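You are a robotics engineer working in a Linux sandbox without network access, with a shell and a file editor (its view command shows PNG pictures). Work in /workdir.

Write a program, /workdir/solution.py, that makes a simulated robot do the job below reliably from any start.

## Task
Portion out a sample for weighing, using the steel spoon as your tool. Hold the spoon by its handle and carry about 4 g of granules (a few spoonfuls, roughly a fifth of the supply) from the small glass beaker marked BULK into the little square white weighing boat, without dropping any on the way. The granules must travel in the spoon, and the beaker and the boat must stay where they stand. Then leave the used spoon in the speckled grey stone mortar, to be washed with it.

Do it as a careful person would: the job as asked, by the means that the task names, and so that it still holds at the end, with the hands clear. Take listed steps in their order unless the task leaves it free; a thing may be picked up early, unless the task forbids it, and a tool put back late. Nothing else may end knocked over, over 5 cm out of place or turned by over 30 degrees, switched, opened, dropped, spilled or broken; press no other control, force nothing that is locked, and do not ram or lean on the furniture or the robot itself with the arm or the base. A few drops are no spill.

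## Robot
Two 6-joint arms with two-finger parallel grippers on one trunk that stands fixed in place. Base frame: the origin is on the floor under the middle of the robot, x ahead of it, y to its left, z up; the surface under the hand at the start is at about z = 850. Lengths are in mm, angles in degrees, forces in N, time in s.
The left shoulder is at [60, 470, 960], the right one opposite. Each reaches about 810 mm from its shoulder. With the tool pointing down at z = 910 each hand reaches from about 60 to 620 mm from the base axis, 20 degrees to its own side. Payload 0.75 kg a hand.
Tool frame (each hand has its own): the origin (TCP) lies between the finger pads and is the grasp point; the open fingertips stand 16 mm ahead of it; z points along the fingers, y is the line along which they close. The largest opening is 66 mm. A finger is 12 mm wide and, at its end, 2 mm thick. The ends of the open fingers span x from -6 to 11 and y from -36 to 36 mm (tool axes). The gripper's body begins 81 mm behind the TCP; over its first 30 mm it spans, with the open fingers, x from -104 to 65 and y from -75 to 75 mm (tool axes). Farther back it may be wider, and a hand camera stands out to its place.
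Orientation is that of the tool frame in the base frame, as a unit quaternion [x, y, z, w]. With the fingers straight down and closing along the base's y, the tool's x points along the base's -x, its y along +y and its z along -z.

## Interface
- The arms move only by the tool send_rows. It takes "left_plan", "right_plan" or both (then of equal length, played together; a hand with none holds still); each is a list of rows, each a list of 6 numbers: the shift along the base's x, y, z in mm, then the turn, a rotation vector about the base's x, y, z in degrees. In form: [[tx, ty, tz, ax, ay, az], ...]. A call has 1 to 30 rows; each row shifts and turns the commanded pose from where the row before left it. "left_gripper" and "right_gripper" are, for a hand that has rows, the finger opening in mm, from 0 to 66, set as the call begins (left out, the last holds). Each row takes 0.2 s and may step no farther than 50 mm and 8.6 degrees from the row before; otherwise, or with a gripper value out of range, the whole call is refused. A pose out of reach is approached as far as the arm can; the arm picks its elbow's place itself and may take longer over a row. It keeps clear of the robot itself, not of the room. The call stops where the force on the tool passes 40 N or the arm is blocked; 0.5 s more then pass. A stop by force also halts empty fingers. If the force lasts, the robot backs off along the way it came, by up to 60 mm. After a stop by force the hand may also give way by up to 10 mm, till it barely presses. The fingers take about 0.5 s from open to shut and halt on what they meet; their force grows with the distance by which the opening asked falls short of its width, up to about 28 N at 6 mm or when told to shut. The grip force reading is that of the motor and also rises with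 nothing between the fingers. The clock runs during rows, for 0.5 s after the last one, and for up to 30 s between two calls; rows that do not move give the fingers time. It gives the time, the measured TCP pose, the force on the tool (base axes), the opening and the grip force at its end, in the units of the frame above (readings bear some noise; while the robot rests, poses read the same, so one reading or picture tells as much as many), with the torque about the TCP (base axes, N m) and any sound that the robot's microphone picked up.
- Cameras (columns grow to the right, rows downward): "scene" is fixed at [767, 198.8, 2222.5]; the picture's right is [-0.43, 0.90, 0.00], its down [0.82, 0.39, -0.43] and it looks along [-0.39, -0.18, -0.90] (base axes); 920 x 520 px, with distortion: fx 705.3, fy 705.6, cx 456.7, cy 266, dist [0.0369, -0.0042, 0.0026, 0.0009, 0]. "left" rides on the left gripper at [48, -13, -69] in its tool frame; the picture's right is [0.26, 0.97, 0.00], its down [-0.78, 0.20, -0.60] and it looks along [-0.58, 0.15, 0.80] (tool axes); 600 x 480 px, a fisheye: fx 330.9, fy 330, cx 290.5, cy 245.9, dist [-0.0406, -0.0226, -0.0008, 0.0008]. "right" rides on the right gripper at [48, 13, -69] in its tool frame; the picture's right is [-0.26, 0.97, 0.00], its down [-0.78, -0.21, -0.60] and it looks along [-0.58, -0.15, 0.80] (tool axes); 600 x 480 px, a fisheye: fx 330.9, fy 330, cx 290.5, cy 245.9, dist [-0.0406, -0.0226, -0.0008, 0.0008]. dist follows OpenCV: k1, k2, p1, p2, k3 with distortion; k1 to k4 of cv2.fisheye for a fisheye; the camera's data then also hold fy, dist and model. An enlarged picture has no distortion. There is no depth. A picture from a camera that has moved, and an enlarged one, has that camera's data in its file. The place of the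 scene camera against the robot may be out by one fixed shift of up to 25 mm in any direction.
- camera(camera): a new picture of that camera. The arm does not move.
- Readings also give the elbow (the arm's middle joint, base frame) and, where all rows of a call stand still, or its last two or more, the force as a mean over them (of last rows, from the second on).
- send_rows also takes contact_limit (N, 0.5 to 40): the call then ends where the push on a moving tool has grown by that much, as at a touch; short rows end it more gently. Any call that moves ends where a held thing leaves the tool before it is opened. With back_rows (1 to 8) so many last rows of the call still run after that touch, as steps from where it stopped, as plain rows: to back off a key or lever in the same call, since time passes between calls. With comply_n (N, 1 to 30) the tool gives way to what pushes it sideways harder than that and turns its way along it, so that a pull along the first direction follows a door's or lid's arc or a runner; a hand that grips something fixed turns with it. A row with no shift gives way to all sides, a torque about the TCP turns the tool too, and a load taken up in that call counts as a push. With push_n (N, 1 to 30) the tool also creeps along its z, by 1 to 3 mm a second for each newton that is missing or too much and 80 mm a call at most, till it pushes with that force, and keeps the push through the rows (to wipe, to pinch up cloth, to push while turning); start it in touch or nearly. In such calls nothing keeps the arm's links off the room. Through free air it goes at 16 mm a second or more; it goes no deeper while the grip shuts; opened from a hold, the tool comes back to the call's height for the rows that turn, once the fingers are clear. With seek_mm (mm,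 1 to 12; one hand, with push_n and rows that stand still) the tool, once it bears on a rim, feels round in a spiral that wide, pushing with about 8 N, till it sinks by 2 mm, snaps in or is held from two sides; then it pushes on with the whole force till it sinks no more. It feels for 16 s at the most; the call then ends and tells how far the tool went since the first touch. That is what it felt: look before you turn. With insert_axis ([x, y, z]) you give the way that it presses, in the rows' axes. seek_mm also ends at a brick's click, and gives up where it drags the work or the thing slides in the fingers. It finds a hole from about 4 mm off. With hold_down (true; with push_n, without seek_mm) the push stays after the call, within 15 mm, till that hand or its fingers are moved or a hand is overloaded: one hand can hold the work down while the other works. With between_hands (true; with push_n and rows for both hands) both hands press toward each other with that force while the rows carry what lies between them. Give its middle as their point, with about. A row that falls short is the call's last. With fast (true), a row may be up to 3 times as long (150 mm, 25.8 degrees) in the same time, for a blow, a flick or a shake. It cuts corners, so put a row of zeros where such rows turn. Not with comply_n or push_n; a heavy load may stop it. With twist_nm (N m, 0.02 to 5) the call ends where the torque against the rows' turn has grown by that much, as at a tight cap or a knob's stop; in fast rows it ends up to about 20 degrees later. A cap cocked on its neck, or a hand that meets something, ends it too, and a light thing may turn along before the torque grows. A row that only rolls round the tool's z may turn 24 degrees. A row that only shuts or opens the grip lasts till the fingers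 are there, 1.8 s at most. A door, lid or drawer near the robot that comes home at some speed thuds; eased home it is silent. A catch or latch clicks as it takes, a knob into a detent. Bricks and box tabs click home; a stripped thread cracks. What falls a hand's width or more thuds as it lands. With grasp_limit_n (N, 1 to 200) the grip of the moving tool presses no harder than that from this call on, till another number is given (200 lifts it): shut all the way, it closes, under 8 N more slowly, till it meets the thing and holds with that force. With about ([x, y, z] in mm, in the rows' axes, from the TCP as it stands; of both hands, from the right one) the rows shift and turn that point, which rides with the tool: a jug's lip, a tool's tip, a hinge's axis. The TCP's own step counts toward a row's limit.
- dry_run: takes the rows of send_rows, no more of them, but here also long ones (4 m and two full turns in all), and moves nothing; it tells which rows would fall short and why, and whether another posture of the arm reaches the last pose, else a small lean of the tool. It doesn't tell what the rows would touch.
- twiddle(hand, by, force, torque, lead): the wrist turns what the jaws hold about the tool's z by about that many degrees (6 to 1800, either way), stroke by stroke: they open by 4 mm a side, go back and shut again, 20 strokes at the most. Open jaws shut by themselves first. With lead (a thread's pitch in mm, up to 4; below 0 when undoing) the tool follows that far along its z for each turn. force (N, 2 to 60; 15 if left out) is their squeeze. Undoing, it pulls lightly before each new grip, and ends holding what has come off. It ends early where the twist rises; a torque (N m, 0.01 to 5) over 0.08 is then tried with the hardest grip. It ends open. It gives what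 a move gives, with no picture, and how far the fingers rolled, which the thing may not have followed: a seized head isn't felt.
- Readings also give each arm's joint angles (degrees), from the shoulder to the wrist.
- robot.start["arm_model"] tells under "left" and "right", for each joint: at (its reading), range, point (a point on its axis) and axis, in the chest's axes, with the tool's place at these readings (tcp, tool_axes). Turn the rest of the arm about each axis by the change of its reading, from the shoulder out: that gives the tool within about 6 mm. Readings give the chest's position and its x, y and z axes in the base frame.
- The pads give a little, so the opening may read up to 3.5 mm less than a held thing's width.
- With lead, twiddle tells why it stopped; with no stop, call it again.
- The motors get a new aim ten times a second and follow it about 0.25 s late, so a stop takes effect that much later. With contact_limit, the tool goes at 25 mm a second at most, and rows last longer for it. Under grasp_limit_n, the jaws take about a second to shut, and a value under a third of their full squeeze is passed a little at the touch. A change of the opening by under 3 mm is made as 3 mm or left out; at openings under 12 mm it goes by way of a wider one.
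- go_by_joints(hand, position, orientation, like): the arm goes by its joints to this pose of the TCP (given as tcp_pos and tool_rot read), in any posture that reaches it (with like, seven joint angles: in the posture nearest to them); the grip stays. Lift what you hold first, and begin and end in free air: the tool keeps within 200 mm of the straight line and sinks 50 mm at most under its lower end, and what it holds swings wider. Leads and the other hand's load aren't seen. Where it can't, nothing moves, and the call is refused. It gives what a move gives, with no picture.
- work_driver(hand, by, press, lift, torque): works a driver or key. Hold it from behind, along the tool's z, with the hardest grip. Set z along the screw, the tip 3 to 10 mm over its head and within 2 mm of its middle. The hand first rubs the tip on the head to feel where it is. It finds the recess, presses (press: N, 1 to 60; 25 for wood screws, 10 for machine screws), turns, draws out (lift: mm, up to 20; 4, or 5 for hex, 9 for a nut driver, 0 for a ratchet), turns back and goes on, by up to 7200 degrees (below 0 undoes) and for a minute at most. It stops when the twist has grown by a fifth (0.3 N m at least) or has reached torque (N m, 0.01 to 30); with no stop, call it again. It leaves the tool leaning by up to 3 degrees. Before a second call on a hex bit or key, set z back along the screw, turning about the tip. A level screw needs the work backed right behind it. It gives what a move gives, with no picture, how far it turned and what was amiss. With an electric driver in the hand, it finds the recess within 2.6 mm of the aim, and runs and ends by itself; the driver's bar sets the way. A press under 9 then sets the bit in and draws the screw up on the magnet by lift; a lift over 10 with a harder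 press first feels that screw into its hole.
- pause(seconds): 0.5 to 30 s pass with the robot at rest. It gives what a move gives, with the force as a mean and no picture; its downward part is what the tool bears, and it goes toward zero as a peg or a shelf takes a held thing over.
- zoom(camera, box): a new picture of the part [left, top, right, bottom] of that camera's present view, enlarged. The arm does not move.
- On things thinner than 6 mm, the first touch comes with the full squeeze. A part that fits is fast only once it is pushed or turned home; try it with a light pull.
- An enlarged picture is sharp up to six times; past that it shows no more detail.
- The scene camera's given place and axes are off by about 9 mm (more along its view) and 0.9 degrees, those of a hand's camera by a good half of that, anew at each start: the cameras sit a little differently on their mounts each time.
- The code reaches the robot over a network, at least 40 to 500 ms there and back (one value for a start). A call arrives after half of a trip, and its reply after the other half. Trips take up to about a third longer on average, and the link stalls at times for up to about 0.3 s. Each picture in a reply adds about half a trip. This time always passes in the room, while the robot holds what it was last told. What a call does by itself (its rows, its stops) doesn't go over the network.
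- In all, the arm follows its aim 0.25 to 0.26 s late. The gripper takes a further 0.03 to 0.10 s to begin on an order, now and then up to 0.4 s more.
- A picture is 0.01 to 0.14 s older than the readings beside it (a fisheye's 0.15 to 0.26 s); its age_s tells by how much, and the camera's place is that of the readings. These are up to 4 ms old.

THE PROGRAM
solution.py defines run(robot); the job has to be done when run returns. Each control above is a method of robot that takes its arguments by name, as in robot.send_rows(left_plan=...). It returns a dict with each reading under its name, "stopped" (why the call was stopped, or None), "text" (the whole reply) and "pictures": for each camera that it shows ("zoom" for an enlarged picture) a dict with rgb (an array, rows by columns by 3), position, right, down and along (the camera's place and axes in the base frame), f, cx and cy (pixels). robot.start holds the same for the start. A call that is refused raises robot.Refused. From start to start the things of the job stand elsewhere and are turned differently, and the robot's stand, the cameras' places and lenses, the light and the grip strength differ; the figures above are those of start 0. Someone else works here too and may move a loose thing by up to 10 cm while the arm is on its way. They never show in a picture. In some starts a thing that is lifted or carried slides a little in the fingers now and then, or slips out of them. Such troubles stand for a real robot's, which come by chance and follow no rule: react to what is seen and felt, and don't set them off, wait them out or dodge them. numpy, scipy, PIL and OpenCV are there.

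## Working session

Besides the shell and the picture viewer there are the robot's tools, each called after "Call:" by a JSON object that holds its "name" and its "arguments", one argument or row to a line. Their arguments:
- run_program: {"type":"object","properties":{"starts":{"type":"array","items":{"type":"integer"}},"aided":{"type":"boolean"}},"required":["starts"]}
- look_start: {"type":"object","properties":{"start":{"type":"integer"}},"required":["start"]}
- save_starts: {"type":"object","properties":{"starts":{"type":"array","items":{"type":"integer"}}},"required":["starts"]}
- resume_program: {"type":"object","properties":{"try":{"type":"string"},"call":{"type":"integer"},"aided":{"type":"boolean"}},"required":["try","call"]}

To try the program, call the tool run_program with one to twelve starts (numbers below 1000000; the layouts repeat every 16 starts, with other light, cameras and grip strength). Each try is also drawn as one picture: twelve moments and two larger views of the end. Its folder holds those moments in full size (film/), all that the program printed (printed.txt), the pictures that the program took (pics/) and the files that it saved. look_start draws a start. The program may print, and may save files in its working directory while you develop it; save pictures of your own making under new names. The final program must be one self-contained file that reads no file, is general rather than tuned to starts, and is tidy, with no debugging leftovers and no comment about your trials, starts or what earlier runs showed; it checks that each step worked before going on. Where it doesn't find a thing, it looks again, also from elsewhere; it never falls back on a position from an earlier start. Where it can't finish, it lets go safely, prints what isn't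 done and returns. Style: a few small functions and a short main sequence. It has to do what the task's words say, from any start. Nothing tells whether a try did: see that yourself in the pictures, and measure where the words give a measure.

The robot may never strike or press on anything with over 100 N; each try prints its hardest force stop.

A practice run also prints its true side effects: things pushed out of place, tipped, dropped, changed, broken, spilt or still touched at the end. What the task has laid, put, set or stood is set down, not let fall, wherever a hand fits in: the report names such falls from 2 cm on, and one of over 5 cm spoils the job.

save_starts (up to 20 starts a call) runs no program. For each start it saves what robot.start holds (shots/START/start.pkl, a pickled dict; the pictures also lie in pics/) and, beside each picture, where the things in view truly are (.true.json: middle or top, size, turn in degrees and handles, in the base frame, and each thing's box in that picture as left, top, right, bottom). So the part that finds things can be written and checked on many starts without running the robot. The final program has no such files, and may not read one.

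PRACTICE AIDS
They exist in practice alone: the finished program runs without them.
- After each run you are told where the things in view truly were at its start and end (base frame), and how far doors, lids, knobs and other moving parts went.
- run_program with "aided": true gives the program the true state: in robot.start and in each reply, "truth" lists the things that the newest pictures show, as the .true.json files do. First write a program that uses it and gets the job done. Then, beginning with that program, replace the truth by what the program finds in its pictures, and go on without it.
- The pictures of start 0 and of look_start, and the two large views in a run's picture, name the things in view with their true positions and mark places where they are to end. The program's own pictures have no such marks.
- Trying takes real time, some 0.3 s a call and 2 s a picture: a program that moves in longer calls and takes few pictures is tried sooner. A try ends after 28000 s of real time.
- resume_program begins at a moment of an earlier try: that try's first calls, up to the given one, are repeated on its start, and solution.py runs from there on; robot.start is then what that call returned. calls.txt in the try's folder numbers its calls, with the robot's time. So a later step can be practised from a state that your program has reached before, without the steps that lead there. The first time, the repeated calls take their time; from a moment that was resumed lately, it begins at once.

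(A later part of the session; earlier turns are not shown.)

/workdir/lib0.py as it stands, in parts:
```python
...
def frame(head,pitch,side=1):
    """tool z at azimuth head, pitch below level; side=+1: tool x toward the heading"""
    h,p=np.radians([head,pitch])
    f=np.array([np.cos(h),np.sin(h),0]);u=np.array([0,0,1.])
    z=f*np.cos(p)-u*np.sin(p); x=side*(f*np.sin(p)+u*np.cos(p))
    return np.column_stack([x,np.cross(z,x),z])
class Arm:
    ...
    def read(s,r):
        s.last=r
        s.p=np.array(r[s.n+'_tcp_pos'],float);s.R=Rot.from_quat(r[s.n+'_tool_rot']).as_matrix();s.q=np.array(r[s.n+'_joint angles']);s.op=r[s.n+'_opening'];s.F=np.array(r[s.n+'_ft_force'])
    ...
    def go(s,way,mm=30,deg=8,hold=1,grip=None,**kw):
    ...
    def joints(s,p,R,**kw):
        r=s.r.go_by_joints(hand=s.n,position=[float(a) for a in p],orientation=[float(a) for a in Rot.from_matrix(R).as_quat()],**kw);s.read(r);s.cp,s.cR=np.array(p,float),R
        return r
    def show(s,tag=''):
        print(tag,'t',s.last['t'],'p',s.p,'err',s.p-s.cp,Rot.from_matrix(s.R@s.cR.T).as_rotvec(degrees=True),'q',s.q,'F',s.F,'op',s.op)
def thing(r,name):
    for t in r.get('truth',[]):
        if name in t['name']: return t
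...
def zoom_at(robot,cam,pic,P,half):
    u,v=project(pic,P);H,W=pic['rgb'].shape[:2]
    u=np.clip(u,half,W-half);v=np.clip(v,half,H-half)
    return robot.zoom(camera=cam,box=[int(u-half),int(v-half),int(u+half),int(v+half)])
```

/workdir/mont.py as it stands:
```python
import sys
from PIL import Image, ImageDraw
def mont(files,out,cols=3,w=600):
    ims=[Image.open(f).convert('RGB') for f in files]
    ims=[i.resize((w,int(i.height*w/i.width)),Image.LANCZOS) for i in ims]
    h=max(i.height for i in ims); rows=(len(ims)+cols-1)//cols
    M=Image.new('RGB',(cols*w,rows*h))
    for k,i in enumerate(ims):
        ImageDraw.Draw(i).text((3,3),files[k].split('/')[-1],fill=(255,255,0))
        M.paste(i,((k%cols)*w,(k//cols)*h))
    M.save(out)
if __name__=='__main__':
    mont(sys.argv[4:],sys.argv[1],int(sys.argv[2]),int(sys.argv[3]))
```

Call:
{"name": "run_program", "arguments": {
  "starts": [0],
  "aided": true
}}

```text
start 0: the program ran to its end; ended at 53 s after 48 calls; force stops 0; side effects: none; picture: runs/003_start0/film.png
truly, at the start (base frame, mm): sampling spoon middle [358.0, -390.0, 857.0], turned 176.0 degrees; beaker middle [429.0, -215.0, 886.0], turned -27.0 degrees; weighing boat middle [374.0, -35.0, 858.0], turned 178.0 degrees; mortar middle [368.0, 181.0, 895.0], turned -114.0 degrees; blister pouch middle [578.0, 520.0, 854.0], turned -96.0 degrees; bench towel middle [371.0, 698.0, 851.0], its own corners [[250.0, 849.0, 852.0], [258.0, 551.0, 852.0], [482.0, 552.0, 851.0], [473.0, 849.0, 851.0]], 100% lying open; blister pouch middle [578.0, 630.0, 854.0], turned -91.0 degrees; granulate jar cap middle [548.0, -500.0, 927.0], turned -96.0 degrees; granulate jar middle [548.0, -500.0, 891.0], turned -96.0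 degrees; blister pouch middle [578.0, 740.0, 854.0], turned -86.0 degrees
truly, at the end (base frame, mm): sampling spoon middle [378.0, -471.0, 857.0], turned -160.0 degrees; beaker middle [429.0, -215.0, 886.0], turned -27.0 degrees; weighing boat middle [374.0, -35.0, 858.0], turned 178.0 degrees; mortar middle [368.0, 181.0, 895.0], turned -114.0 degrees; test sieve middle [728.0, -180.0, 867.0], turned -90.0 degrees; granulate jar cap middle [548.0, -500.0, 927.0], turned -96.0 degrees; funnel middle [728.0, -10.0, 912.0], turned -90.0 degrees
ouch t 34.0 p [ 403.8 -393.5  863.7] err [0. 0. 0.] [0. 0. 0.] q [ 8.9 28.4  0.  93.7  6.4 87.5 11. ] F [-6.1 -0.7 -1.3] op 29.9
up t 35.8 p [ 403.7 -393.5  864. ] err [-0.1  0.  -0.7] [-0.1  0.3 -0. ] q [ 8.9 28.4  0.  93.7  6.4 87.6 11. ] F [-3.4 -0.5 -1.9] op 29.9
shut t 37.7 p [ 403.9 -393.4  863.8] err [ 0.1  0.1 -0.9] [-0.1  0.2 -0. ] q [ 8.9 28.4  0.  93.7  6.4 87.4 11. ] F [ 9.8  0.4 -0.6] op 0.0
{'name': 'sampling spoon', 'centre': [378.0, -471.0, 857.0], 'size': [140.0, 29.0, 14.0], 'yaw': -160.0, 'tilt': 18, 'foot_top_z': [846.0, 869.0], 'handles': [[397.0, -465.0, 857.0]]}
{'name': 'sampling spoon', 'centre': [378.0, -471.0, 857.0], 'size': [140.0, 29.0, 14.0], 'yaw': -160.0, 'tilt': 18, 'foot_top_z': [846.0, 869.0], 'handles': [[397.0, -465.0, 857.0]]}
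lift t 39.9 p [ 405.7 -392.5 1002.6] err [  1.9   1.  -12.1] [-0.4  1.5  0.1] q [  9.1  20.2   0.   79.    6.8 111.6  13.9] F [ -1.   -0.3 -10. ] op 0.0
{'name': 'sampling spoon', 'centre': [378.0, -471.0, 857.0], 'size': [140.0, 29.0, 14.0], 'yaw': -160.0, 'tilt': 18, 'foot_top_z': [846.0, 869.0], 'handles': [[397.0, -465.0, 857.0]]}
{'name': 'sampling spoon', 'centre': [378.0, -471.0, 857.0], 'size': [140.0, 29.0, 14.0], 'yaw': -160.0, 'tilt': 18, 'foot_top_z': [846.0, 869.0], 'handles': [[397.0, -465.0, 857.0]]}
L t 42.4 p [ 330.3  131.2 1019.8] err [ 0.3  1.2 -0.2] [ 0.5 -0.5 -0.6] q [ 33.   -1.7   0.  116.5  63.5  49.9  85.1] F [2.  0.7 6.4] op 66.0
show t 44.8 p [ 330.9 -129.2 1014.5] err [  0.9   0.8 -15.5] [-1.9  1.3 -0.6] q [  63.3    7.     0.    94.8  -28.5   68.9 -108.4] F [ 8.  15.7  2.6] op 0.0
{'name': 'sampling spoon', 'centre': [378.0, -471.0, 857.0], 'size': [140.0, 29.0, 14.0], 'yaw': -160.0, 'tilt': 18, 'foot_top_z': [846.0, 869.0], 'handles': [[397.0, -465.0, 857.0]]}
show t 47.1 p [ 329.  -131.4 1024.4] err [-1.  -1.4 -5.6] [-1.1  0.2 -0.1] q [  46.8   22.4    0.    67.2   10.5  101.5 -131.9] F [-13.8 -15.1  -7.4] op 0.0
{'name': 'sampling spoon', 'centre': [378.0, -471.0, 857.0], 'size': [140.0, 29.0, 14.0], 'yaw': -160.0, 'tilt': 18, 'foot_top_z': [846.0, 869.0], 'handles': [[397.0, -465.0, 857.0]]}
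show t 51.9 p [ 331.4 -128.5 1014.9] err [  1.4   1.5 -15.1] [-1.8  1.4  0.6] q [ 41.7   3.5   0.   99.   25.   61.4 122.5] F [12.6 10.4  2.1] op 0.0
{'name': 'sampling spoon', 'centre': [378.0, -471.0, 857.0], 'size': [140.0, 29.0, 14.0], 'yaw': -160.0, 'tilt': 18, 'foot_top_z': [846.0, 869.0], 'handles': [[397.0, -465.0, 857.0]]}
refused it found no way there; nothing moved
```

```bash
cd /workdir; cut -c1-200 runs/003_start0/printed.txt | head -52 | grep -v '^left_'; ls runs/003_start0/pics/*.png;  python3 mont.py v/a.png 4 450 $(ls runs/003_start0/pics/*.png | grep -v 000_ | head -8)
```

```text
a t 1.3 p [ 341.4 -278.4 1102.5] err [-1.5  0.1  5. ] [ 0.3 -0.8  0. ] q [34.4 -3.3  0.  85.8 -0.3 97.2 34.4] F [1.  1.1 7.4] op 66.0
still t 2.5 p [ 341.6 -278.6 1102. ] err [-1.3 -0.1  4.5] [ 0.2 -0.8  0. ] q [34.4 -3.3  0.  85.9 -0.3 97.2 34.3] F [-0.2 -0.8  5. ] op 66.0
still t 3.6 p [ 342.  -278.8 1101.6] err [-0.9 -0.3  4.1] [ 0.2 -0.8  0. ] q [34.3 -3.3  0.  85.9 -0.3 97.1 34.3] F [-1.8 -0.2  5.4] op 66.0
still t 4.7 p [ 342.1 -278.9 1101.3] err [-0.8 -0.4  3.8] [ 0.2 -0.7  0. ] q [34.3 -3.2  0.  86.  -0.3 97.1 34.3] F [-0.4  0.   6.2] op 66.0
+y t 5.8 p [ 342.1 -278.9 1101.1] err [-0.8 -1.4  3.6] [ 0.2 -0.7  0. ] q [34.3 -3.2  0.  86.  -0.3 97.1 34.3] F [-3.2 -2.2  1.5] op 66.0
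+y t 6.9 p [ 342.1 -278.9 1100.8] err [-0.8 -2.4  3.3] [ 0.1 -0.7  0. ] q [34.3 -3.2  0.  86.  -0.3 97.1 34.3] F [-3.6 -2.6  2.4] op 66.0
+y t 8.0 p [ 342.  -277.8 1099.4] err [-0.9 -2.3  1.9] [ 0.  -0.5  0. ] q [34.5 -3.   0.  86.  -0.3 97.1 34.4] F [-4.6 -3.9 -2.2] op 66.0
+y t 9.2 p [ 341.6 -276.8 1099.3] err [-1.3 -2.3  1.8] [ 0.  -0.5  0. ] q [34.6 -3.   0.  86.  -0.3 97.1 34.5] F [-5.5 -5.2 -2.4] op 66.0
+y t 10.3 p [ 341.5 -275.8 1098.9] err [-1.4 -2.3  1.4] [ 0.  -0.5  0. ] q [34.8 -2.8  0.  85.9 -0.3 97.1 34.7] F [-8.5 -7.6 -5.8] op 66.0
+y t 11.4 p [ 341.  -274.8 1098.7] err [-1.9 -2.3  1.2] [-0.  -0.3  0. ] q [34.9 -2.7  0.  85.9 -0.3 97.1 34.8] F [-9.9 -8.4 -9.2] op 66.0
+z t 12.5 p [ 341.8 -274.4 1099.3] err [-1.1 -1.9  0.8] [ 0.  -0.5  0.1] q [34.9 -2.7  0.  85.7 -0.3 97.1 34.8] F [-10.8  -8.4 -10.3] op 66.0
+z t 13.6 p [ 341.3 -274.5 1100.7] err [-1.6 -2.   1.2] [ 0.  -0.5  0. ] q [35.  -2.7  0.  85.4 -0.3 97.5 34.8] F [-11.   -8.5  -9.7] op 66.0
+z t 14.8 p [ 341.6 -274.3 1101.4] err [-1.3 -1.8  0.9] [ 0.  -0.5  0.1] q [35.  -2.6  0.  85.1 -0.3 97.6 34.8] F [-11.5  -8.9 -10.9] op 66.0
+z t 15.9 p [ 341.4 -274.3 1101.6] err [-1.5 -1.8  0.1] [-0.  -0.3  0. ] q [35.  -2.6  0.  85.1 -0.3 97.7 34.9] F [ -9.4  -8.2 -10.2] op 66.0
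+z t 17.0 p [ 341.2 -274.1 1102.6] err [-1.7 -1.6  0.1] [-0.  -0.3  0. ] q [35.  -2.5  0.  84.8 -0.3 97.9 34.9] F [-10.9  -8.4 -10.4] op 66.0
+z t 18.2 p [ 341.8 -273.9 1104.9] err [-1.1 -1.4  1.4] [ 0.  -0.5  0. ] q [35.  -2.5  0.  84.4 -0.3 98.2 34.9] F [-11.5  -9.1 -10.3] op 66.0
-z t 19.3 p [ 341.9 -273.8 1105. ] err [-1.  -1.3  2.5] [-0.  -0.6  0. ] q [35.  -2.4  0.  84.3 -0.3 98.2 34.9] F [-5.3 -5.1 -3.8] op 66.0
-z t 20.4 p [ 341.9 -273.7 1105. ] err [-1.  -1.2  3.5] [-0.  -0.6  0. ] q [35.1 -2.4  0.  84.3 -0.3 98.2 34.9] F [-2.1 -2.3  2. ] op 66.0
-z t 21.6 p [ 342.3 -273.4 1104.8] err [-0.6 -0.9  4.3] [ 0.1 -0.7  0. ] q [35.1 -2.4  0.  84.3 -0.3 98.  34.9] F [1.9 0.7 6. ] op 66.0
-z t 22.7 p [ 342.3 -273.4 1103.1] err [-0.6 -0.9  3.6] [-0.  -0.6  0. ] q [35.1 -2.4  0.  84.6 -0.3 97.8 34.9] F [2.1 2.8 7.6] op 66.0
-z t 23.8 p [ 342.3 -273.3 1102.4] err [-0.6 -0.8  3.9] [-0.  -0.6  0. ] q [35.1 -2.4  0.  84.8 -0.3 97.7 34.9] F [3.8 3.  7.4] op 66.0
-z t 24.9 p [ 342.2 -273.  1101. ] err [-0.7 -0.5  3.5] [-0.  -0.6  0. ] q [35.1 -2.4  0.  85.  -0.3 97.5 35. ] F [4.3 2.4 7.7] op 66.0
over t 26.3 p [ 400.9 -393.2  995.8] err [-2.  -0.1 -4.2] [-0.3  0.3  0.3] q [  9.2  18.7   0.   82.2   6.5 108.7  13.4] F [-17.1  -2.7  -5.2] op 66.0
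t: 26.3
right_tcp_pos: [400.9, -393.2, 995.8]
right_tool_rot: [0.032, 0.965, 0.006, -0.261]
right_ft_force: [-17.1, -2.7, -5.2]
right_wrist_torque: [-0.05, -0.39, -0.01]
right_opening: 66.0
right_gripper_force: 0.0
right_joint angles: [9.2, 18.7, 0.0, 82.2, 6.5, 108.7, 13.4]
right_elbow: [210.9, -445.9, 1224.9]
chest position: [0.0, 0.0, 960.1]
chest axes: [[1.0, 0.0, 0.0], [0.0, 1.0, 0.0], [0.0, 0.0, 1.0]]
60 t 28.2 p [ 402.4 -393.5  931.2] err [-0.5 -0.4  1.2] [-0.1  0.2 -0.1] q [ 9.  22.4  0.  89.2  6.5 97.9 12.2] F [ 1.7 -0.3  6.7] op 29.9
20 t 29.8 p [ 403.  -393.7  889.6] err [ 0.1 -0.6 -0.4] [-0.2  0.1 -0.1] q [ 8.9 25.8  0.  92.5  6.4 91.3 11.5] F [2.8 0.4 6.6] op 29.9
STOP stopped in row 15 (right hand): the force on the tool changed by as much as was asked; the commanded pose now lies on the row's line, as far along as the tool got
touch t 34.0 p [ 403.8 -393.5  863.7] err [0. 0. 0.] [0. 0. 0.] q [ 8.9 28.4  0.  93.7  6.4 87.5 11. ] F [-6.1 -0.7 -1.3] op 29.9
up t 35.8 p [ 403.7 -393.5  864. ] err [-0.1  0.  -0.7] [-0.1  0.3 -0. ] q [ 8.9 28.4  0.  93.7  6.4 87.6 11. ] F [-3.4 -0.5 -1.9] op 29.9
shut t 37.7 p [ 403.9 -393.4  863.8] err [ 0.1  0.1 -0.9] [-0.1  0.2 -0. ] q [ 8.9 28.4  0.  93.7  6.4 87.4 11. ] F [ 9.8  0.4 -0.6] op 0.0
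{'name': 'sampling spoon', 'centre': [378.0, -471.0, 857.0], 'size': [140.0, 29.0, 14.0], 'yaw': -160.0, 'tilt': 18, 'foot_top_z': [846.0, 869.0], 'handles': [[397.0, -465.0, 857.0]]}
{'name': 'sampling spoon', 'centre': [378.0, -471.0, 857.0], 'size': [140.0, 29.0, 14.0], 'yaw': -160.0, 'tilt': 18, 'foot_top_z': [846.0, 869.0], 'handles': [[397.0, -465.0, 857.0]]}
lift t 39.9 p [ 405.7 -392.5 1002.6] err [  1.9   1.  -12.1] [-0.4  1.5  0.1] q [  9.1  20.2   0.   79.    6.8 111.6  13.9] F [ -1.   -0.3 -10. ] op 0.0
{'name': 'sampling spoon', 'centre': [378.0, -471.0, 857.0], 'size': [140.0, 29.0, 14.0], 'yaw': -160.0, 'tilt': 18, 'foot_top_z': [846.0, 869.0], 'handles': [[397.0, -465.0, 857.0]]}
runs/003_start0/pics/000_left.png
runs/003_start0/pics/000_right.png
runs/003_start0/pics/000_scene.png
runs/003_start0/pics/028_right.png
runs/003_start0/pics/031_right.png
runs/003_start0/pics/033_right.png
runs/003_start0/pics/036_right.png
runs/003_start0/pics/037_scene.png
runs/003_start0/pics/040_right.png
runs/003_start0/pics/043_right.png
runs/003_start0/pics/046_left.png
runs/003_start0/pics/048_zoom.png
runs/003_start0/pics/050_left.png
runs/003_start0/pics/051_zoom.png
runs/003_start0/pics/054_left.png
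runs/003_start0/pics/055_zoom.png
runs/003_start0/pics/057_scene.png
```

View /workdir/v/a.png

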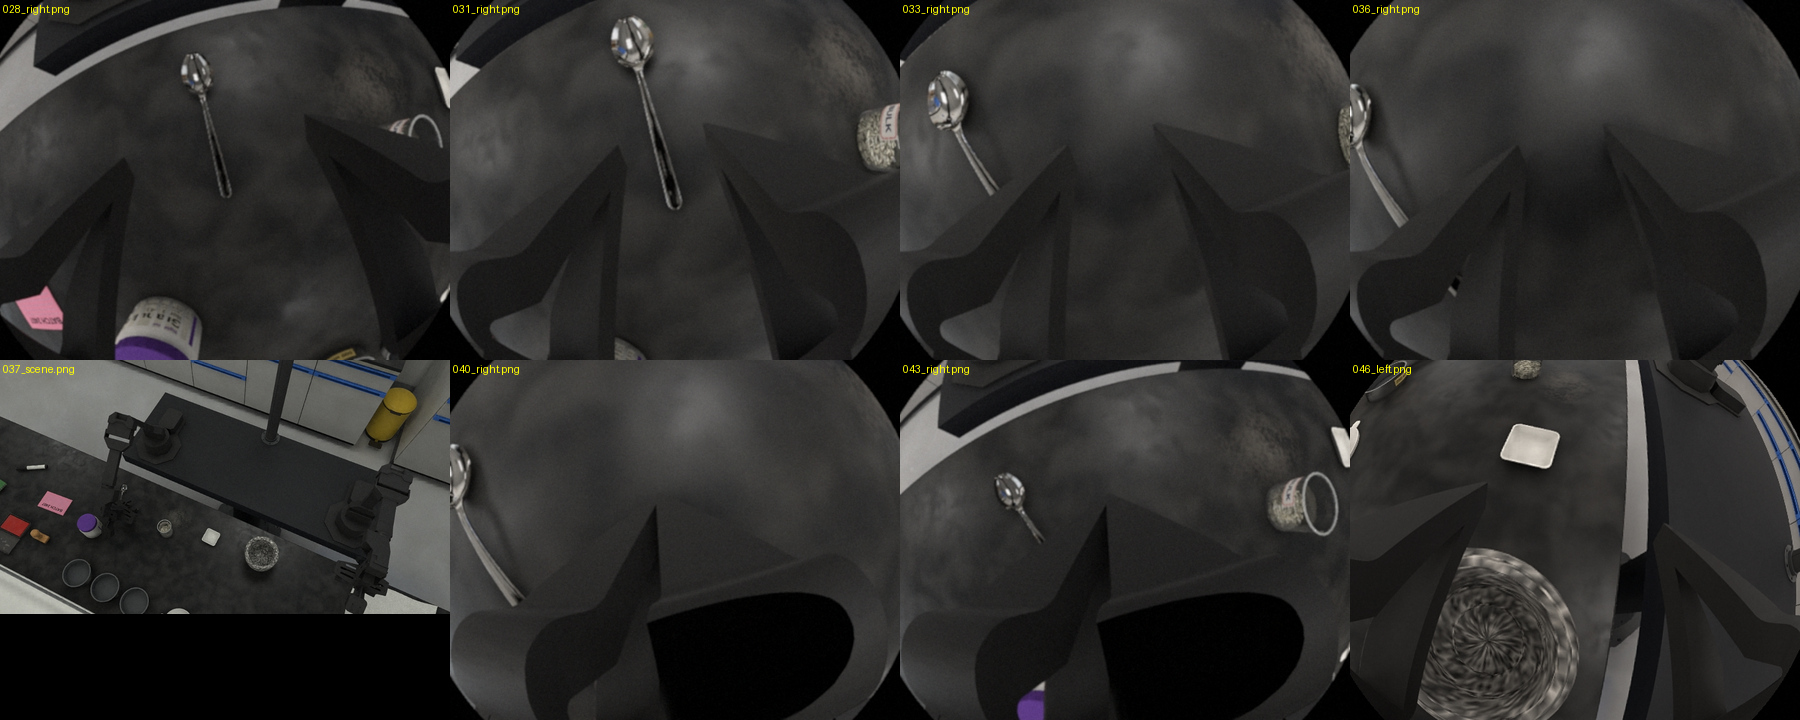

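```bash
cd /workdir; cat > exp1.py <<'EOF'
def spoon_truth(robot):
    r=robot.camera(camera='right');sp=thing(r,'spoon')
    yaw=sp['yaw'];d=np.array([np.cos(np.radians(yaw)),np.sin(np.radians(yaw)),0])
    return np.array(sp['centre']),d,yaw
def grasp(robot,R,pitch=58,back=45):
    while True:
        c,d,yaw=spoon_truth(robot)
        G=frame(yaw,pitch);g=c-d*back; g[2]=870
        R.joints(g+[0,0,100],G)
        R.go([(g+[0,0,15],G)],grip=30);R.show('15')
        c2,_,_=spoon_truth(robot)
        if np.linalg.norm(c2-c)<5: break
        R.go([(g+[0,0,100],G)])
    r=R.go([(g+[0,0,-20],G)],mm=2,contact_limit=4);R.show('touch')
    r=R.go([(R.cp+[0,0,1],G)],grip=0,hold=4);R.show('shut');print(thing(r,'spoon'))
    r=robot.camera(camera='right');print(thing(r,'spoon'))
    r=R.go([(R.cp+[0,0,150],G)]);R.show('lift');print(thing(r,'spoon'))
def run(robot):
    R=Arm(robot,'right');L=Arm(robot,'left')
    grasp(robot,R)
    r=robot.camera(camera='right');print(thing(r,'spoon'))
    r=robot.zoom(camera='right',box=[150,0,400,250])
    r=robot.zoom(camera='right',box=[150,0,400,40]);print({k:v for k,v in r['pictures']['zoom'].items() if k!='rgb'}, r['pictures']['zoom']['rgb'].shape)
    L.joints([330,130,1020],frame(-90,35,1));L.show('L')
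    for head,pitch in [(0,58),(0,103),(90,58),(90,130)]:
        try: r=R.joints([330,-100,1030],frame(head,pitch))
        except robot.Refused as e: print('refused',e);continue
        R.show('show')
        r=robot.camera(camera='left');pic=r['pictures']['left'];s=thing(r,'spoon');print(s)
        zoom_at(robot,'left',pic,s['centre'],100)
    robot.camera(camera='scene')
EOF
cat lib0.py exp1.py > solution.py
```

```text
(no output)
```

Call:
{"name": "run_program", "arguments": {
  "starts": [0],
  "aided": true
}}

```text
start 0: the program ran to its end; ended at 25 s after 23 calls; force stops 0; side effects: none; picture: runs/004_start0/film.png
truly, at the start (base frame, mm): sampling spoon middle [358.0, -390.0, 857.0], turned 176.0 degrees; beaker middle [429.0, -215.0, 886.0], turned -27.0 degrees; weighing boat middle [374.0, -35.0, 858.0], turned 178.0 degrees; mortar middle [368.0, 181.0, 895.0], turned -114.0 degrees; blister pouch middle [578.0, 520.0, 854.0], turned -96.0 degrees; bench towel middle [371.0, 698.0, 851.0], its own corners [[250.0, 849.0, 852.0], [258.0, 551.0, 852.0], [482.0, 552.0, 851.0], [473.0, 849.0, 851.0]], 100% lying open; blister pouch middle [578.0, 630.0, 854.0], turned -91.0 degrees; granulate jar cap middle [548.0, -500.0, 927.0], turned -96.0 degrees; granulate jar middle [548.0, -500.0, 891.0], turned -96.0 degrees; blister pouch middle [578.0, 740.0, 854.0], turned -86.0 degrees
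truly, at the end (base frame, mm): sampling spoon middle [313.0, -77.0, 857.0], turned 10.0 degrees; beaker middle [429.0, -215.0, 886.0], turned -27.0 degrees; weighing boat middle [372.0, -11.0, 858.0], turned 161.0 degrees; mortar middle [368.0, 181.0, 895.0], turned -114.0 degrees; funnel middle [728.0, -10.0, 912.0], turned -90.0 degrees; test sieve middle [728.0, -180.0, 867.0], turned -90.0 degrees
.] [0. 0. 0.] q [ 8.7 29.8  0.  92.2  6.8 89.9 10.9] F [-1.2 -0.4 -0.2] op 29.9
shut t 8.8 p [ 402.3 -393.6  863.9] err [-0.5 -0.2 -0.7] [-0.3  0.7  0. ] q [ 8.8 29.8  0.  92.2  6.6 90.1 10.9] F [8.1 0.2 0.1] op 6.8
{'name': 'sampling spoon', 'centre': [357.0, -384.0, 857.0], 'size': [140.0, 29.0, 14.0], 'yaw': 174.0, 'tilt': 3, 'foot_top_z': [849.0, 865.0], 'handles': [[377.0, -386.0, 857.0]]}
{'name': 'sampling spoon', 'centre': [357.0, -384.0, 857.0], 'size': [140.0, 29.0, 14.0], 'yaw': 174.0, 'tilt': 3, 'foot_top_z': [849.0, 865.0], 'handles': [[377.0, -386.0, 857.0]]}
lift t 11.0 p [ 403.8 -393.4 1005.2] err [ 1.   0.  -9.4] [-0.6  2.   0.4] q [  9.   21.4   0.   77.6   7.  114.4  13.7] F [-0.8 -1.1 -9.2] op 6.8
{'name': 'sampling spoon', 'centre': [358.0, -388.0, 1000.0], 'size': [140.0, 29.0, 14.0], 'yaw': 176.0, 'tilt': 3, 'foot_top_z': [990.0, 1009.0], 'handles': [[377.0, -389.0, 999.0]]}
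{'name': 'sampling spoon', 'centre': [358.0, -388.0, 1000.0], 'size': [140.0, 29.0, 14.0], 'yaw': 176.0, 'tilt': 3, 'foot_top_z': [991.0, 1009.0], 'handles': [[377.0, -389.0, 999.0]]}
{'position': array([ 402.2, -379.9, 1089.8]), 'right': array([ 0.3,  0.9, -0.2]), 'down': array([ 1. , -0.3,  0.1]), 'along': array([ 0. , -0.2, -1. ]), 'f': 551.8, 'cx': 344.7, 'cy': 806.5, 'age_s': 0.176} (600, 600, 3)
L t 14.1 p [ 330.6  131.3 1020.2] err [0.6 1.3 0.2] [ 0.3 -0.5 -0.6] q [ 32.9  -1.7   0.  116.5  63.7  50.   84.9] F [3.1 0.  6.5] op 66.0
show t 16.6 p [ 344.3 -122.  1009.2] err [ 14.3 -22.  -20.8] [ -2.1   1.2 -12.3] q [ 63.8  13.    0.   88.3 -31.8  75.1 -97.3] F [ -8.1 -15.   -4.4] op 0.0
{'name': 'sampling spoon', 'centre': [313.0, -77.0, 857.0], 'size': [140.0, 29.0, 14.0], 'yaw': 10.0, 'tilt': 1, 'foot_top_z': [850.0, 864.0], 'handles': [[293.0, -80.0, 857.0]]}
show t 18.9 p [ 329.1 -101.4 1023.6] err [-0.9 -1.4 -6.4] [-0.7 -0.  -0. ] q [  49.8   26.3    0.    60.7    9.6  101.8 -128.9] F [-14.8 -16.6  -8.5] op 0.0
{'name': 'sampling spoon', 'centre': [313.0, -77.0, 857.0], 'size': [140.0, 29.0, 14.0], 'yaw': 10.0, 'tilt': 5, 'foot_top_z': [849.0, 865.0], 'handles': [[294.0, -81.0, 857.0]]}
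show t 23.7 p [ 331.2  -98.8 1013. ] err [  1.2   1.2 -17. ] [-1.7  1.1  0.4] q [ 44.4   6.5   0.   96.2  26.1  58.6 124.2] F [13.1 13.3  2. ] op 0.0
{'name': 'sampling spoon', 'centre': [313.0, -77.0, 857.0], 'size': [140.0, 29.0, 14.0], 'yaw': 10.0, 'tilt': 5, 'foot_top_z': [849.0, 865.0], 'handles': [[294.0, -81.0, 857.0]]}
refused it found no way there; nothing moved
```

```bash
cd /workdir; cut -c1-200 runs/004_start0/printed.txt | head -4; cat runs/004_start0/calls.txt | tr '\n' ';';  python3 mont.py v/a.png 4 450 $(ls runs/004_start0/pics/*.png | grep -v 000_ | head -8)
```

```text
15 t 3.3 p [ 404.6 -392.8  884.8] err [ 1.7  0.3 -0.2] [ 0.   0.2 -0.2] q [ 8.8 27.8  0.  90.7  6.9 93.  11.3] F [ 4.2 -0.4  6. ] op 29.9
STOP stopped in row 14 (right hand): the force on the tool changed by as much as was asked; the commanded pose now lies on the row's line, as far along as the tool got
touch t 7.1 p [ 402.8 -393.4  863.6] err [0. 0. 0.] [0. 0. 0.] q [ 8.7 29.8  0.  92.2  6.8 89.9 10.9] F [-1.2 -0.4 -0.2] op 29.9
shut t 8.8 p [ 402.3 -393.6  863.9] err [-0.5 -0.2 -0.7] [-0.3  0.7  0. ] q [ 8.8 29.8  0.  92.2  6.6 90.1 10.9] F [8.1 0.2 0.1] op 6.8
1 0.2 s camera;2 1.7 s go_by_joints;3 3.3 s send_rows;4 3.5 s camera;5 7.1 s send_rows;6 8.8 s send_rows;7 9.0 s camera;8 11.0 s send_rows;9 11.2 s camera;10 11.5 s zoom;11 11.8 s zoom;12 14.1 s go_by_joints;13 16.6 s go_by_joints;14 16.8 s camera;15 17.1 s zoom;16 18.9 s go_by_joints;17 19.1 s camera;18 19.4 s zoom;19 23.7 s go_by_joints;20 23.9 s camera;21 24.2 s zoom;22 24.8 s camera;
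```

View /workdir/v/a.png

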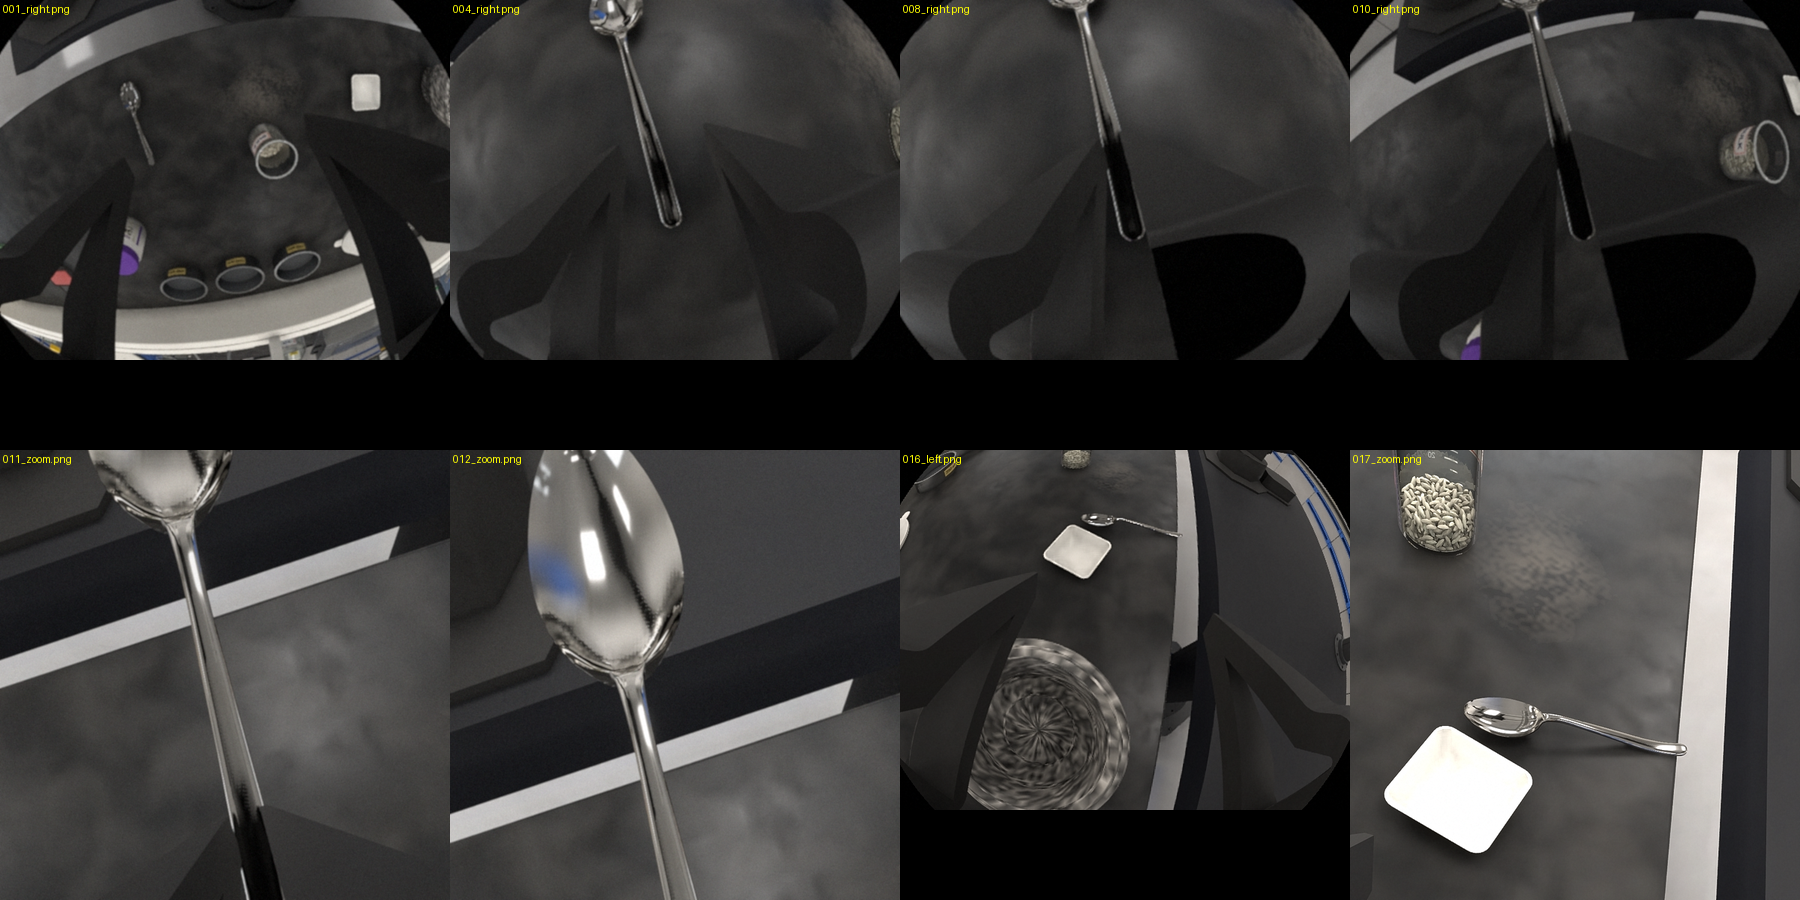

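```bash
cd /workdir; cat >> lib0.py <<'EOF'
def rx(a):c,s=np.cos(np.radians(a)),np.sin(np.radians(a));return np.array([[1,0,0],[0,c,-s],[0,s,c]])
def ry(a):c,s=np.cos(np.radians(a)),np.sin(np.radians(a));return np.array([[c,0,s],[0,1,0],[-s,0,c]])
def rz(a):c,s=np.cos(np.radians(a)),np.sin(np.radians(a));return np.array([[c,-s,0],[s,c,0],[0,0,1]])
SH={'right':np.array([60,-470,960.]),'left':np.array([60,470,960.])}
SG={'right':1,'left':-1}
def fk(n,q):
    if len(q)==7:q=np.delete(q,2)
    s=SG[n];A=rz(s*q[0])@ry(q[1]);e=SH[n]+A@[59.55,0,300];B=A@ry(q[2]);w=e+B@[0,0,300]
    R=B@rz(s*q[3])@ry(q[4])@rz(s*q[5])
    return w+R[:,2]*199.7,R
def ik(n,p,R,flip=False):
    s=SG[n];w=p-R[:,2]*199.7-SH[n];a=np.degrees(np.arctan2(w[1],w[0]));r=np.hypot(w[0],w[1]);D=np.linalg.norm(w)
    U=np.hypot(59.55,300);b0=np.degrees(np.arctan2(59.55,300))
    c=(D*D-U*U-300**2)/(2*U*300)
    if abs(c)>1:return None
    bend=np.degrees(np.arccos(c));up=np.degrees(np.arctan2(r,w[2])-np.arctan2(300*np.sin(np.radians(bend)),U+300*c))
    q1,q2=up-b0,bend+b0
    M=(rz(a)@ry(q1+q2)).T@R
    f=-1 if flip else 1
    q4=f*np.degrees(np.arccos(np.clip(M[2,2],-1,1)));q3=np.degrees(np.arctan2(f*M[1,2],f*M[0,2]));q5=np.degrees(np.arctan2(f*M[2,1],-f*M[2,0]))
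    return np.array([s*a,q1,q2,s*q3,q4,s*q5])
def jway(n,q0,q1,step=4):
    if len(q0)==7:q0=np.delete(q0,2)
    k=int(np.abs(q1-q0).max()/step)+1
    return [fk(n,q0+(q1-q0)*i/k) for i in range(1,k+1)]
def jgo(A,p,R,step=5,**kw):
    q=ik(A.n,np.array(p,float),R)
    return A.go(jway(A.n,ik(A.n,A.cp,A.cR),q,step),mm=45,deg=8.4,**kw)
EOF
cat > t.py <<'EOF'
exec(open('lib0.py').read())
for s in range(0,16,3):
    d=pickle.load(open(f'shots/{s}/start.pkl','rb'))
    for n in ['left','right']:
        p,R=fk(n,np.array(d['arm_model'][n]['at']))
        R0=Rot.from_quat(d[n+'_tool_rot']).as_matrix()
        print(n,p-d[n+'_tcp_pos'],Rot.from_matrix(R@R0.T).as_rotvec(degrees=True),ik(n,np.array(d[n+'_tcp_pos']),R0)-np.delete(d[n+'_joint angles'],2))
print(fk('right',[44.4,6.5,96.2,26.1,58.6,124.2]),frame(90,58))
print(fk('left',[32.9,-1.7,116.5,63.7,50,84.9]),frame(-90,35))
print(d['arm_model']['left']['axis'],d['arm_model']['right']['axis'])
EOF
python3 t.py
```

```text
left [-0.1 -0.1  0.1] [ 0.   0.1 -0.1] [-0.1 -0.   0.  -0.  -0.1  0. ]
right [-0.1  0.1  0.1] [-0.1 -0.   0.1] [-0.  -0.1  0.   0.  -0.   0.1]
left [0.  0.1 0.2] [-0. -0. -0.] [-0.   0.1  0.   0.  -0.   0.1]
right [-0.1 -0.2  0.2] [-0.1 -0.   0.1] [ 0.   0.  -0.   0.1 -0.   0. ]
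left [-0.1  0.   0.1] [ 0.  0. -0.] [ 0.  -0.1  0.1 -0.  -0.1  0. ]
right [-0.1 -0.  -0.1] [-0.   0.1  0.1] [ 0.1  0.   0.  -0.  -0.1  0.1]
left [-0.2 -0.1  0.3] [-0.   0.1 -0. ] [ 0.  -0.1  0.1 -0.1 -0.2  0. ]
right [-0.1  0.   0. ] [0.  0.  0.1] [ 0.1 -0.  -0.  -0.   0.   0. ]
left [-0.1  0.  -0.1] [ 0.   0.  -0.1] [ 0.   0.   0.   0.  -0.   0.1]
right [-0.1  0.1 -0. ] [ 0.   0.1 -0. ] [ 0.1 -0.1  0.  -0.1 -0.1  0.1]
left [-0.  0. -0.] [ 0.   0.1 -0. ] [ 0.  -0.1  0.1 -0.1 -0.1 -0. ]
right [-0.1  0.1  0. ] [-0.   0.   0.1] [-0.  -0.1  0.1 -0.  -0.   0.1]
(array([ 331.6,  -99. , 1013.2]), array([[ 0. ,  1. , -0. ],
       [ 0.9,  0. ,  0.5],
       [ 0.5, -0. , -0.9]])) [[ 0.   1.   0. ]
 [ 0.8 -0.   0.5]
 [ 0.5  0.  -0.8]]
(array([ 330.6,  131.6, 1020.4]), array([[-0. , -1. , -0. ],
       [-0.6,  0. , -0.8],
       [ 0.8, -0. , -0.6]])) [[ 0.  -1.   0. ]
 [-0.6 -0.  -0.8]
 [ 0.8  0.  -0.6]]
[[0.0, 0.0, -1.0], [0.8679, 0.4967, 0.0], [0.0, 0.0, 0.0], [0.8679, 0.4967, 0.0], [-0.469, 0.8195, -0.3294], [0.8684, 0.4959, -0.0028], [0.0093, -0.0106, 0.9999]] [[0.0, 0.0, 1.0], [-0.7579, 0.6523, 0.0], [0.0, 0.0, 0.0], [-0.7579, 0.6523, 0.0], [0.6351, 0.7378, 0.2287], [-0.7579, 0.6524, -0.0004], [-0.0068, -0.0085, -0.9999]]
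```

```bash
cd /workdir; cat > exp1.py <<'EOF'
def spoon_truth(robot):
    r=robot.camera(camera='right');sp=thing(r,'spoon')
    yaw=sp['yaw'];d=np.array([np.cos(np.radians(yaw)),np.sin(np.radians(yaw)),0])
    return np.array(sp['centre']),d,yaw
def grasp(robot,R,pitch=58,back=45):
    while True:
        c,d,yaw=spoon_truth(robot)
        G=frame(yaw,pitch);g=c-d*back; g[2]=870
        jgo(R,g+[0,0,100],G)
        R.go([(g+[0,0,15],G)],grip=30);R.show('15')
        c2,_,_=spoon_truth(robot)
        if np.linalg.norm(c2-c)<5: break
        R.go([(g+[0,0,100],G)])
    r=R.go([(g+[0,0,-20],G)],mm=2,contact_limit=4);R.show('touch')
    r=R.go([(R.cp+[0,0,1],G)],grip=0,hold=4);R.show('shut');print(thing(r,'spoon'))
    r=robot.camera(camera='right');print(thing(r,'spoon'))
    r=R.go([(R.cp+[0,0,150],G)],mm=15);R.show('lift');print(thing(r,'spoon'))
def look(robot,P,half):
    r=robot.camera(camera='left');pic=r['pictures']['left']
    r=zoom_at(robot,'left',pic,P,half)
def run(robot):
    R=Arm(robot,'right');L=Arm(robot,'left')
    b=np.array(thing(robot.start,'beaker')['centre']);bo=np.array(thing(robot.start,'boat')['centre']);m=np.array(thing(robot.start,'mortar')['centre'])
    jgo(L,[430,100,1020],frame(-95,38,-1));L.go([([430,100,890],frame(-95,38,-1))]);L.show('L')
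    look(robot,b,70)
    L.go([([430,120,1010],frame(-90,36,-1))]);L.show('L')
    grasp(robot,R)
    for head,pitch in [(0,58),(90,135),(45,58)]:
        jgo(R,[385 if head==0 else 430,-60,1010 if pitch<90 else 1080],frame(head,pitch))
        R.show('show')
        r=robot.camera(camera='left');pic=r['pictures']['left'];s=thing(r,'spoon');print(s)
        zoom_at(robot,'left',pic,s['centre'],105)
        zoom_at(robot,'left',pic,np.array(s['centre'])+R.R@[.85,0,.53]*45,50)
    robot.camera(camera='scene')
EOF
cat lib0.py exp1.py > solution.py
```

```text
(no output)
```

Call:
{"name": "run_program", "arguments": {
  "starts": [1],
  "aided": true
}}

```text
start 1: the program crashed; ended at 29 s after 18 calls; force stops 0; side effects: none; picture: runs/005_start1/film.png
truly, at the start (base frame, mm): sampling spoon middle [345.0, -227.0, 857.0], turned -76.0 degrees; beaker middle [406.0, -67.0, 886.0], turned -26.0 degrees; weighing boat middle [291.0, 24.0, 858.0], turned -179.0 degrees; mortar middle [310.0, 231.0, 895.0], turned -164.0 degrees
truly, at the end (base frame, mm): sampling spoon middle [345.0, -227.0, 857.0], turned -76.0 degrees; beaker middle [406.0, -67.0, 886.0], turned -26.0 degrees; weighing boat middle [291.0, 24.0, 858.0], turned -179.0 degrees; mortar middle [310.0, 231.0, 895.0], turned -164.0 degrees; funnel middle [728.0, 184.0, 912.0], turned -90.0 degrees; test sieve middle [728.0, 14.0, 867.0], turned -90.0 degrees; test sieve middle [728.0, -116.0, 867.0], turned -90.0 degrees; granulate jar cap middle [548.0, -400.0, 927.0], turned -96.0 degrees; granulate jar middle [548.0, -400.0, 891.0], turned -96.0 degrees; test sieve middle [728.0, -246.0, 867.0], turned -90.0 degrees; pestle middle [748.0, 384.0, 869.0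], turned -80.0 degrees
truly, parts that move: prep bench third medium drawer slides from 0 (shut) to 380 (open) mm: 0 at the start, 0 to 0 on the way, 0 at the end
0.7  3.2 -0.8] q [ 26.6  17.1   0.   95.8  59.9  58.4 -92.4] F [-1.9 -1.8 -9.8] op 66.0
15 t 18.5 p [ 332.9 -184.8  893.1] err [-1.2 -1.5  8.1] [ 0.3  1.  -0.6] q [ 57.   27.9   0.   88.6 -21.7  87.2 -41.1] F [0.9 2.1 6.7] op 30.0
STOP stopped in row 3 (right hand): the force on the tool changed by as much as was asked; the commanded pose now lies on the row's line, as far along as the tool got
touch t 20.0 p [ 332.  -186.7  889.5] err [0. 0. 0.] [0. 0. 0.] q [ 57.   28.4   0.   88.7 -21.6  87.4 -41.4] F [-5.2 -6.  -2.4] op 30.0
shut t 21.6 p [ 332.7 -187.5  887.5] err [ 0.7 -0.8 -3. ] [-0.6  0.8 -0.1] q [ 57.2  28.4   0.   89.3 -22.5  86.7 -40.7] F [ 8.1 12.4 -0.5] op 0.0
{'name': 'sampling spoon', 'centre': [345.0, -227.0, 857.0], 'size': [140.0, 29.0, 14.0], 'yaw': -76.0, 'tilt': 0, 'foot_top_z': [850.0, 864.0], 'handles': [[340.0, -208.0, 857.0]]}
{'name': 'sampling spoon', 'centre': [345.0, -227.0, 857.0], 'size': [140.0, 29.0, 14.0], 'yaw': -76.0, 'tilt': 0, 'foot_top_z': [850.0, 864.0], 'handles': [[340.0, -208.0, 857.0]]}
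lift t 24.7 p [ 334.3 -183.8 1029.5] err [  2.3   2.9 -11. ] [-1.4  1.3 -0.1] q [ 57.3  22.    0.   71.6 -24.  109.7 -50.5] F [ 1.   0.7 -9. ] op 0.0
{'name': 'sampling spoon', 'centre': [345.0, -227.0, 857.0], 'size': [140.0, 29.0, 14.0], 'yaw': -76.0, 'tilt': 0, 'foot_top_z': [850.0, 864.0], 'handles': [[340.0, -208.0, 857.0]]}
show t 28.1 p [ 386.   -59.  1015.5] err [1.  1.  5.5] [ 0.7  1.3 -0.8] q [  61.4   22.2    0.    73.2  -28.3   70.8 -111.5] F [1.2 1.2 5.5] op 0.0
{'name': 'sampling spoon', 'centre': [345.0, -227.0, 857.0], 'size': [140.0, 29.0, 14.0], 'yaw': -76.0, 'tilt': 0, 'foot_top_z': [850.0, 864.0], 'handles': [[340.0, -208.0, 857.0]]}
Traceback (most recent call last):
  File "solution.py", line 112, in run
    jgo(R,[385 if head==0 else 430,-60,1010 if pitch<90 else 1080],frame(head,pitch))
    ~~~^^^^^^^^^^^^^^^^^^^^^^^^^^^^^^^^^^^^^^^^^^^^^^^^^^^^^^^^^^^^^^^^^^^^^^^^^^^^^^
  File "solution.py", line 83, in jgo
    return A.go(jway(A.n,ik(A.n,A.cp,A.cR),q,step),mm=45,deg=8.4,**kw)
                ~~~~^^^^^^^^^^^^^^^^^^^^^^^^^^^^^^
  File "solution.py", line 79, in jway
    k=int(np.abs(q1-q0).max()/step)+1
                 ~~^~~
TypeError: unsupported operand type(s) for -: 'NoneType' and 'float'
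```

```bash
cd /workdir; python3 - <<'EOF'
s=open('exp1.py').read()
s=s.replace("""    r=R.go([(g+[0,0,-20],G)],mm=2,contact_limit=4);R.show('touch')
    r=R.go([(R.cp+[0,0,1],G)],grip=0,hold=4);R.show('shut');print(thing(r,'spoon'))
""","""    for i in range(14):
        z=R.p[2];R.go([(R.cp+[0,0,-3],G)],hold=0);R.show('down')
        if z-R.p[2]<1 and z<875:break
    r=R.go([(R.cp+[0,0,3],G)],grip=0,hold=4);R.show('shut');print(thing(r,'spoon'))
""").replace("[(0,58),(90,135),(45,58)]","[(0,58),(45,58),(90,100)]").replace("[385 if head==0 else 430,-60,1010 if pitch<90 else 1080]","[385 if head==0 else 400,-80,1010 if pitch<90 else 1030]")
open('exp1.py','w').write(s)
EOF
cat lib0.py exp1.py > solution.py
```

```text
(no output)
```

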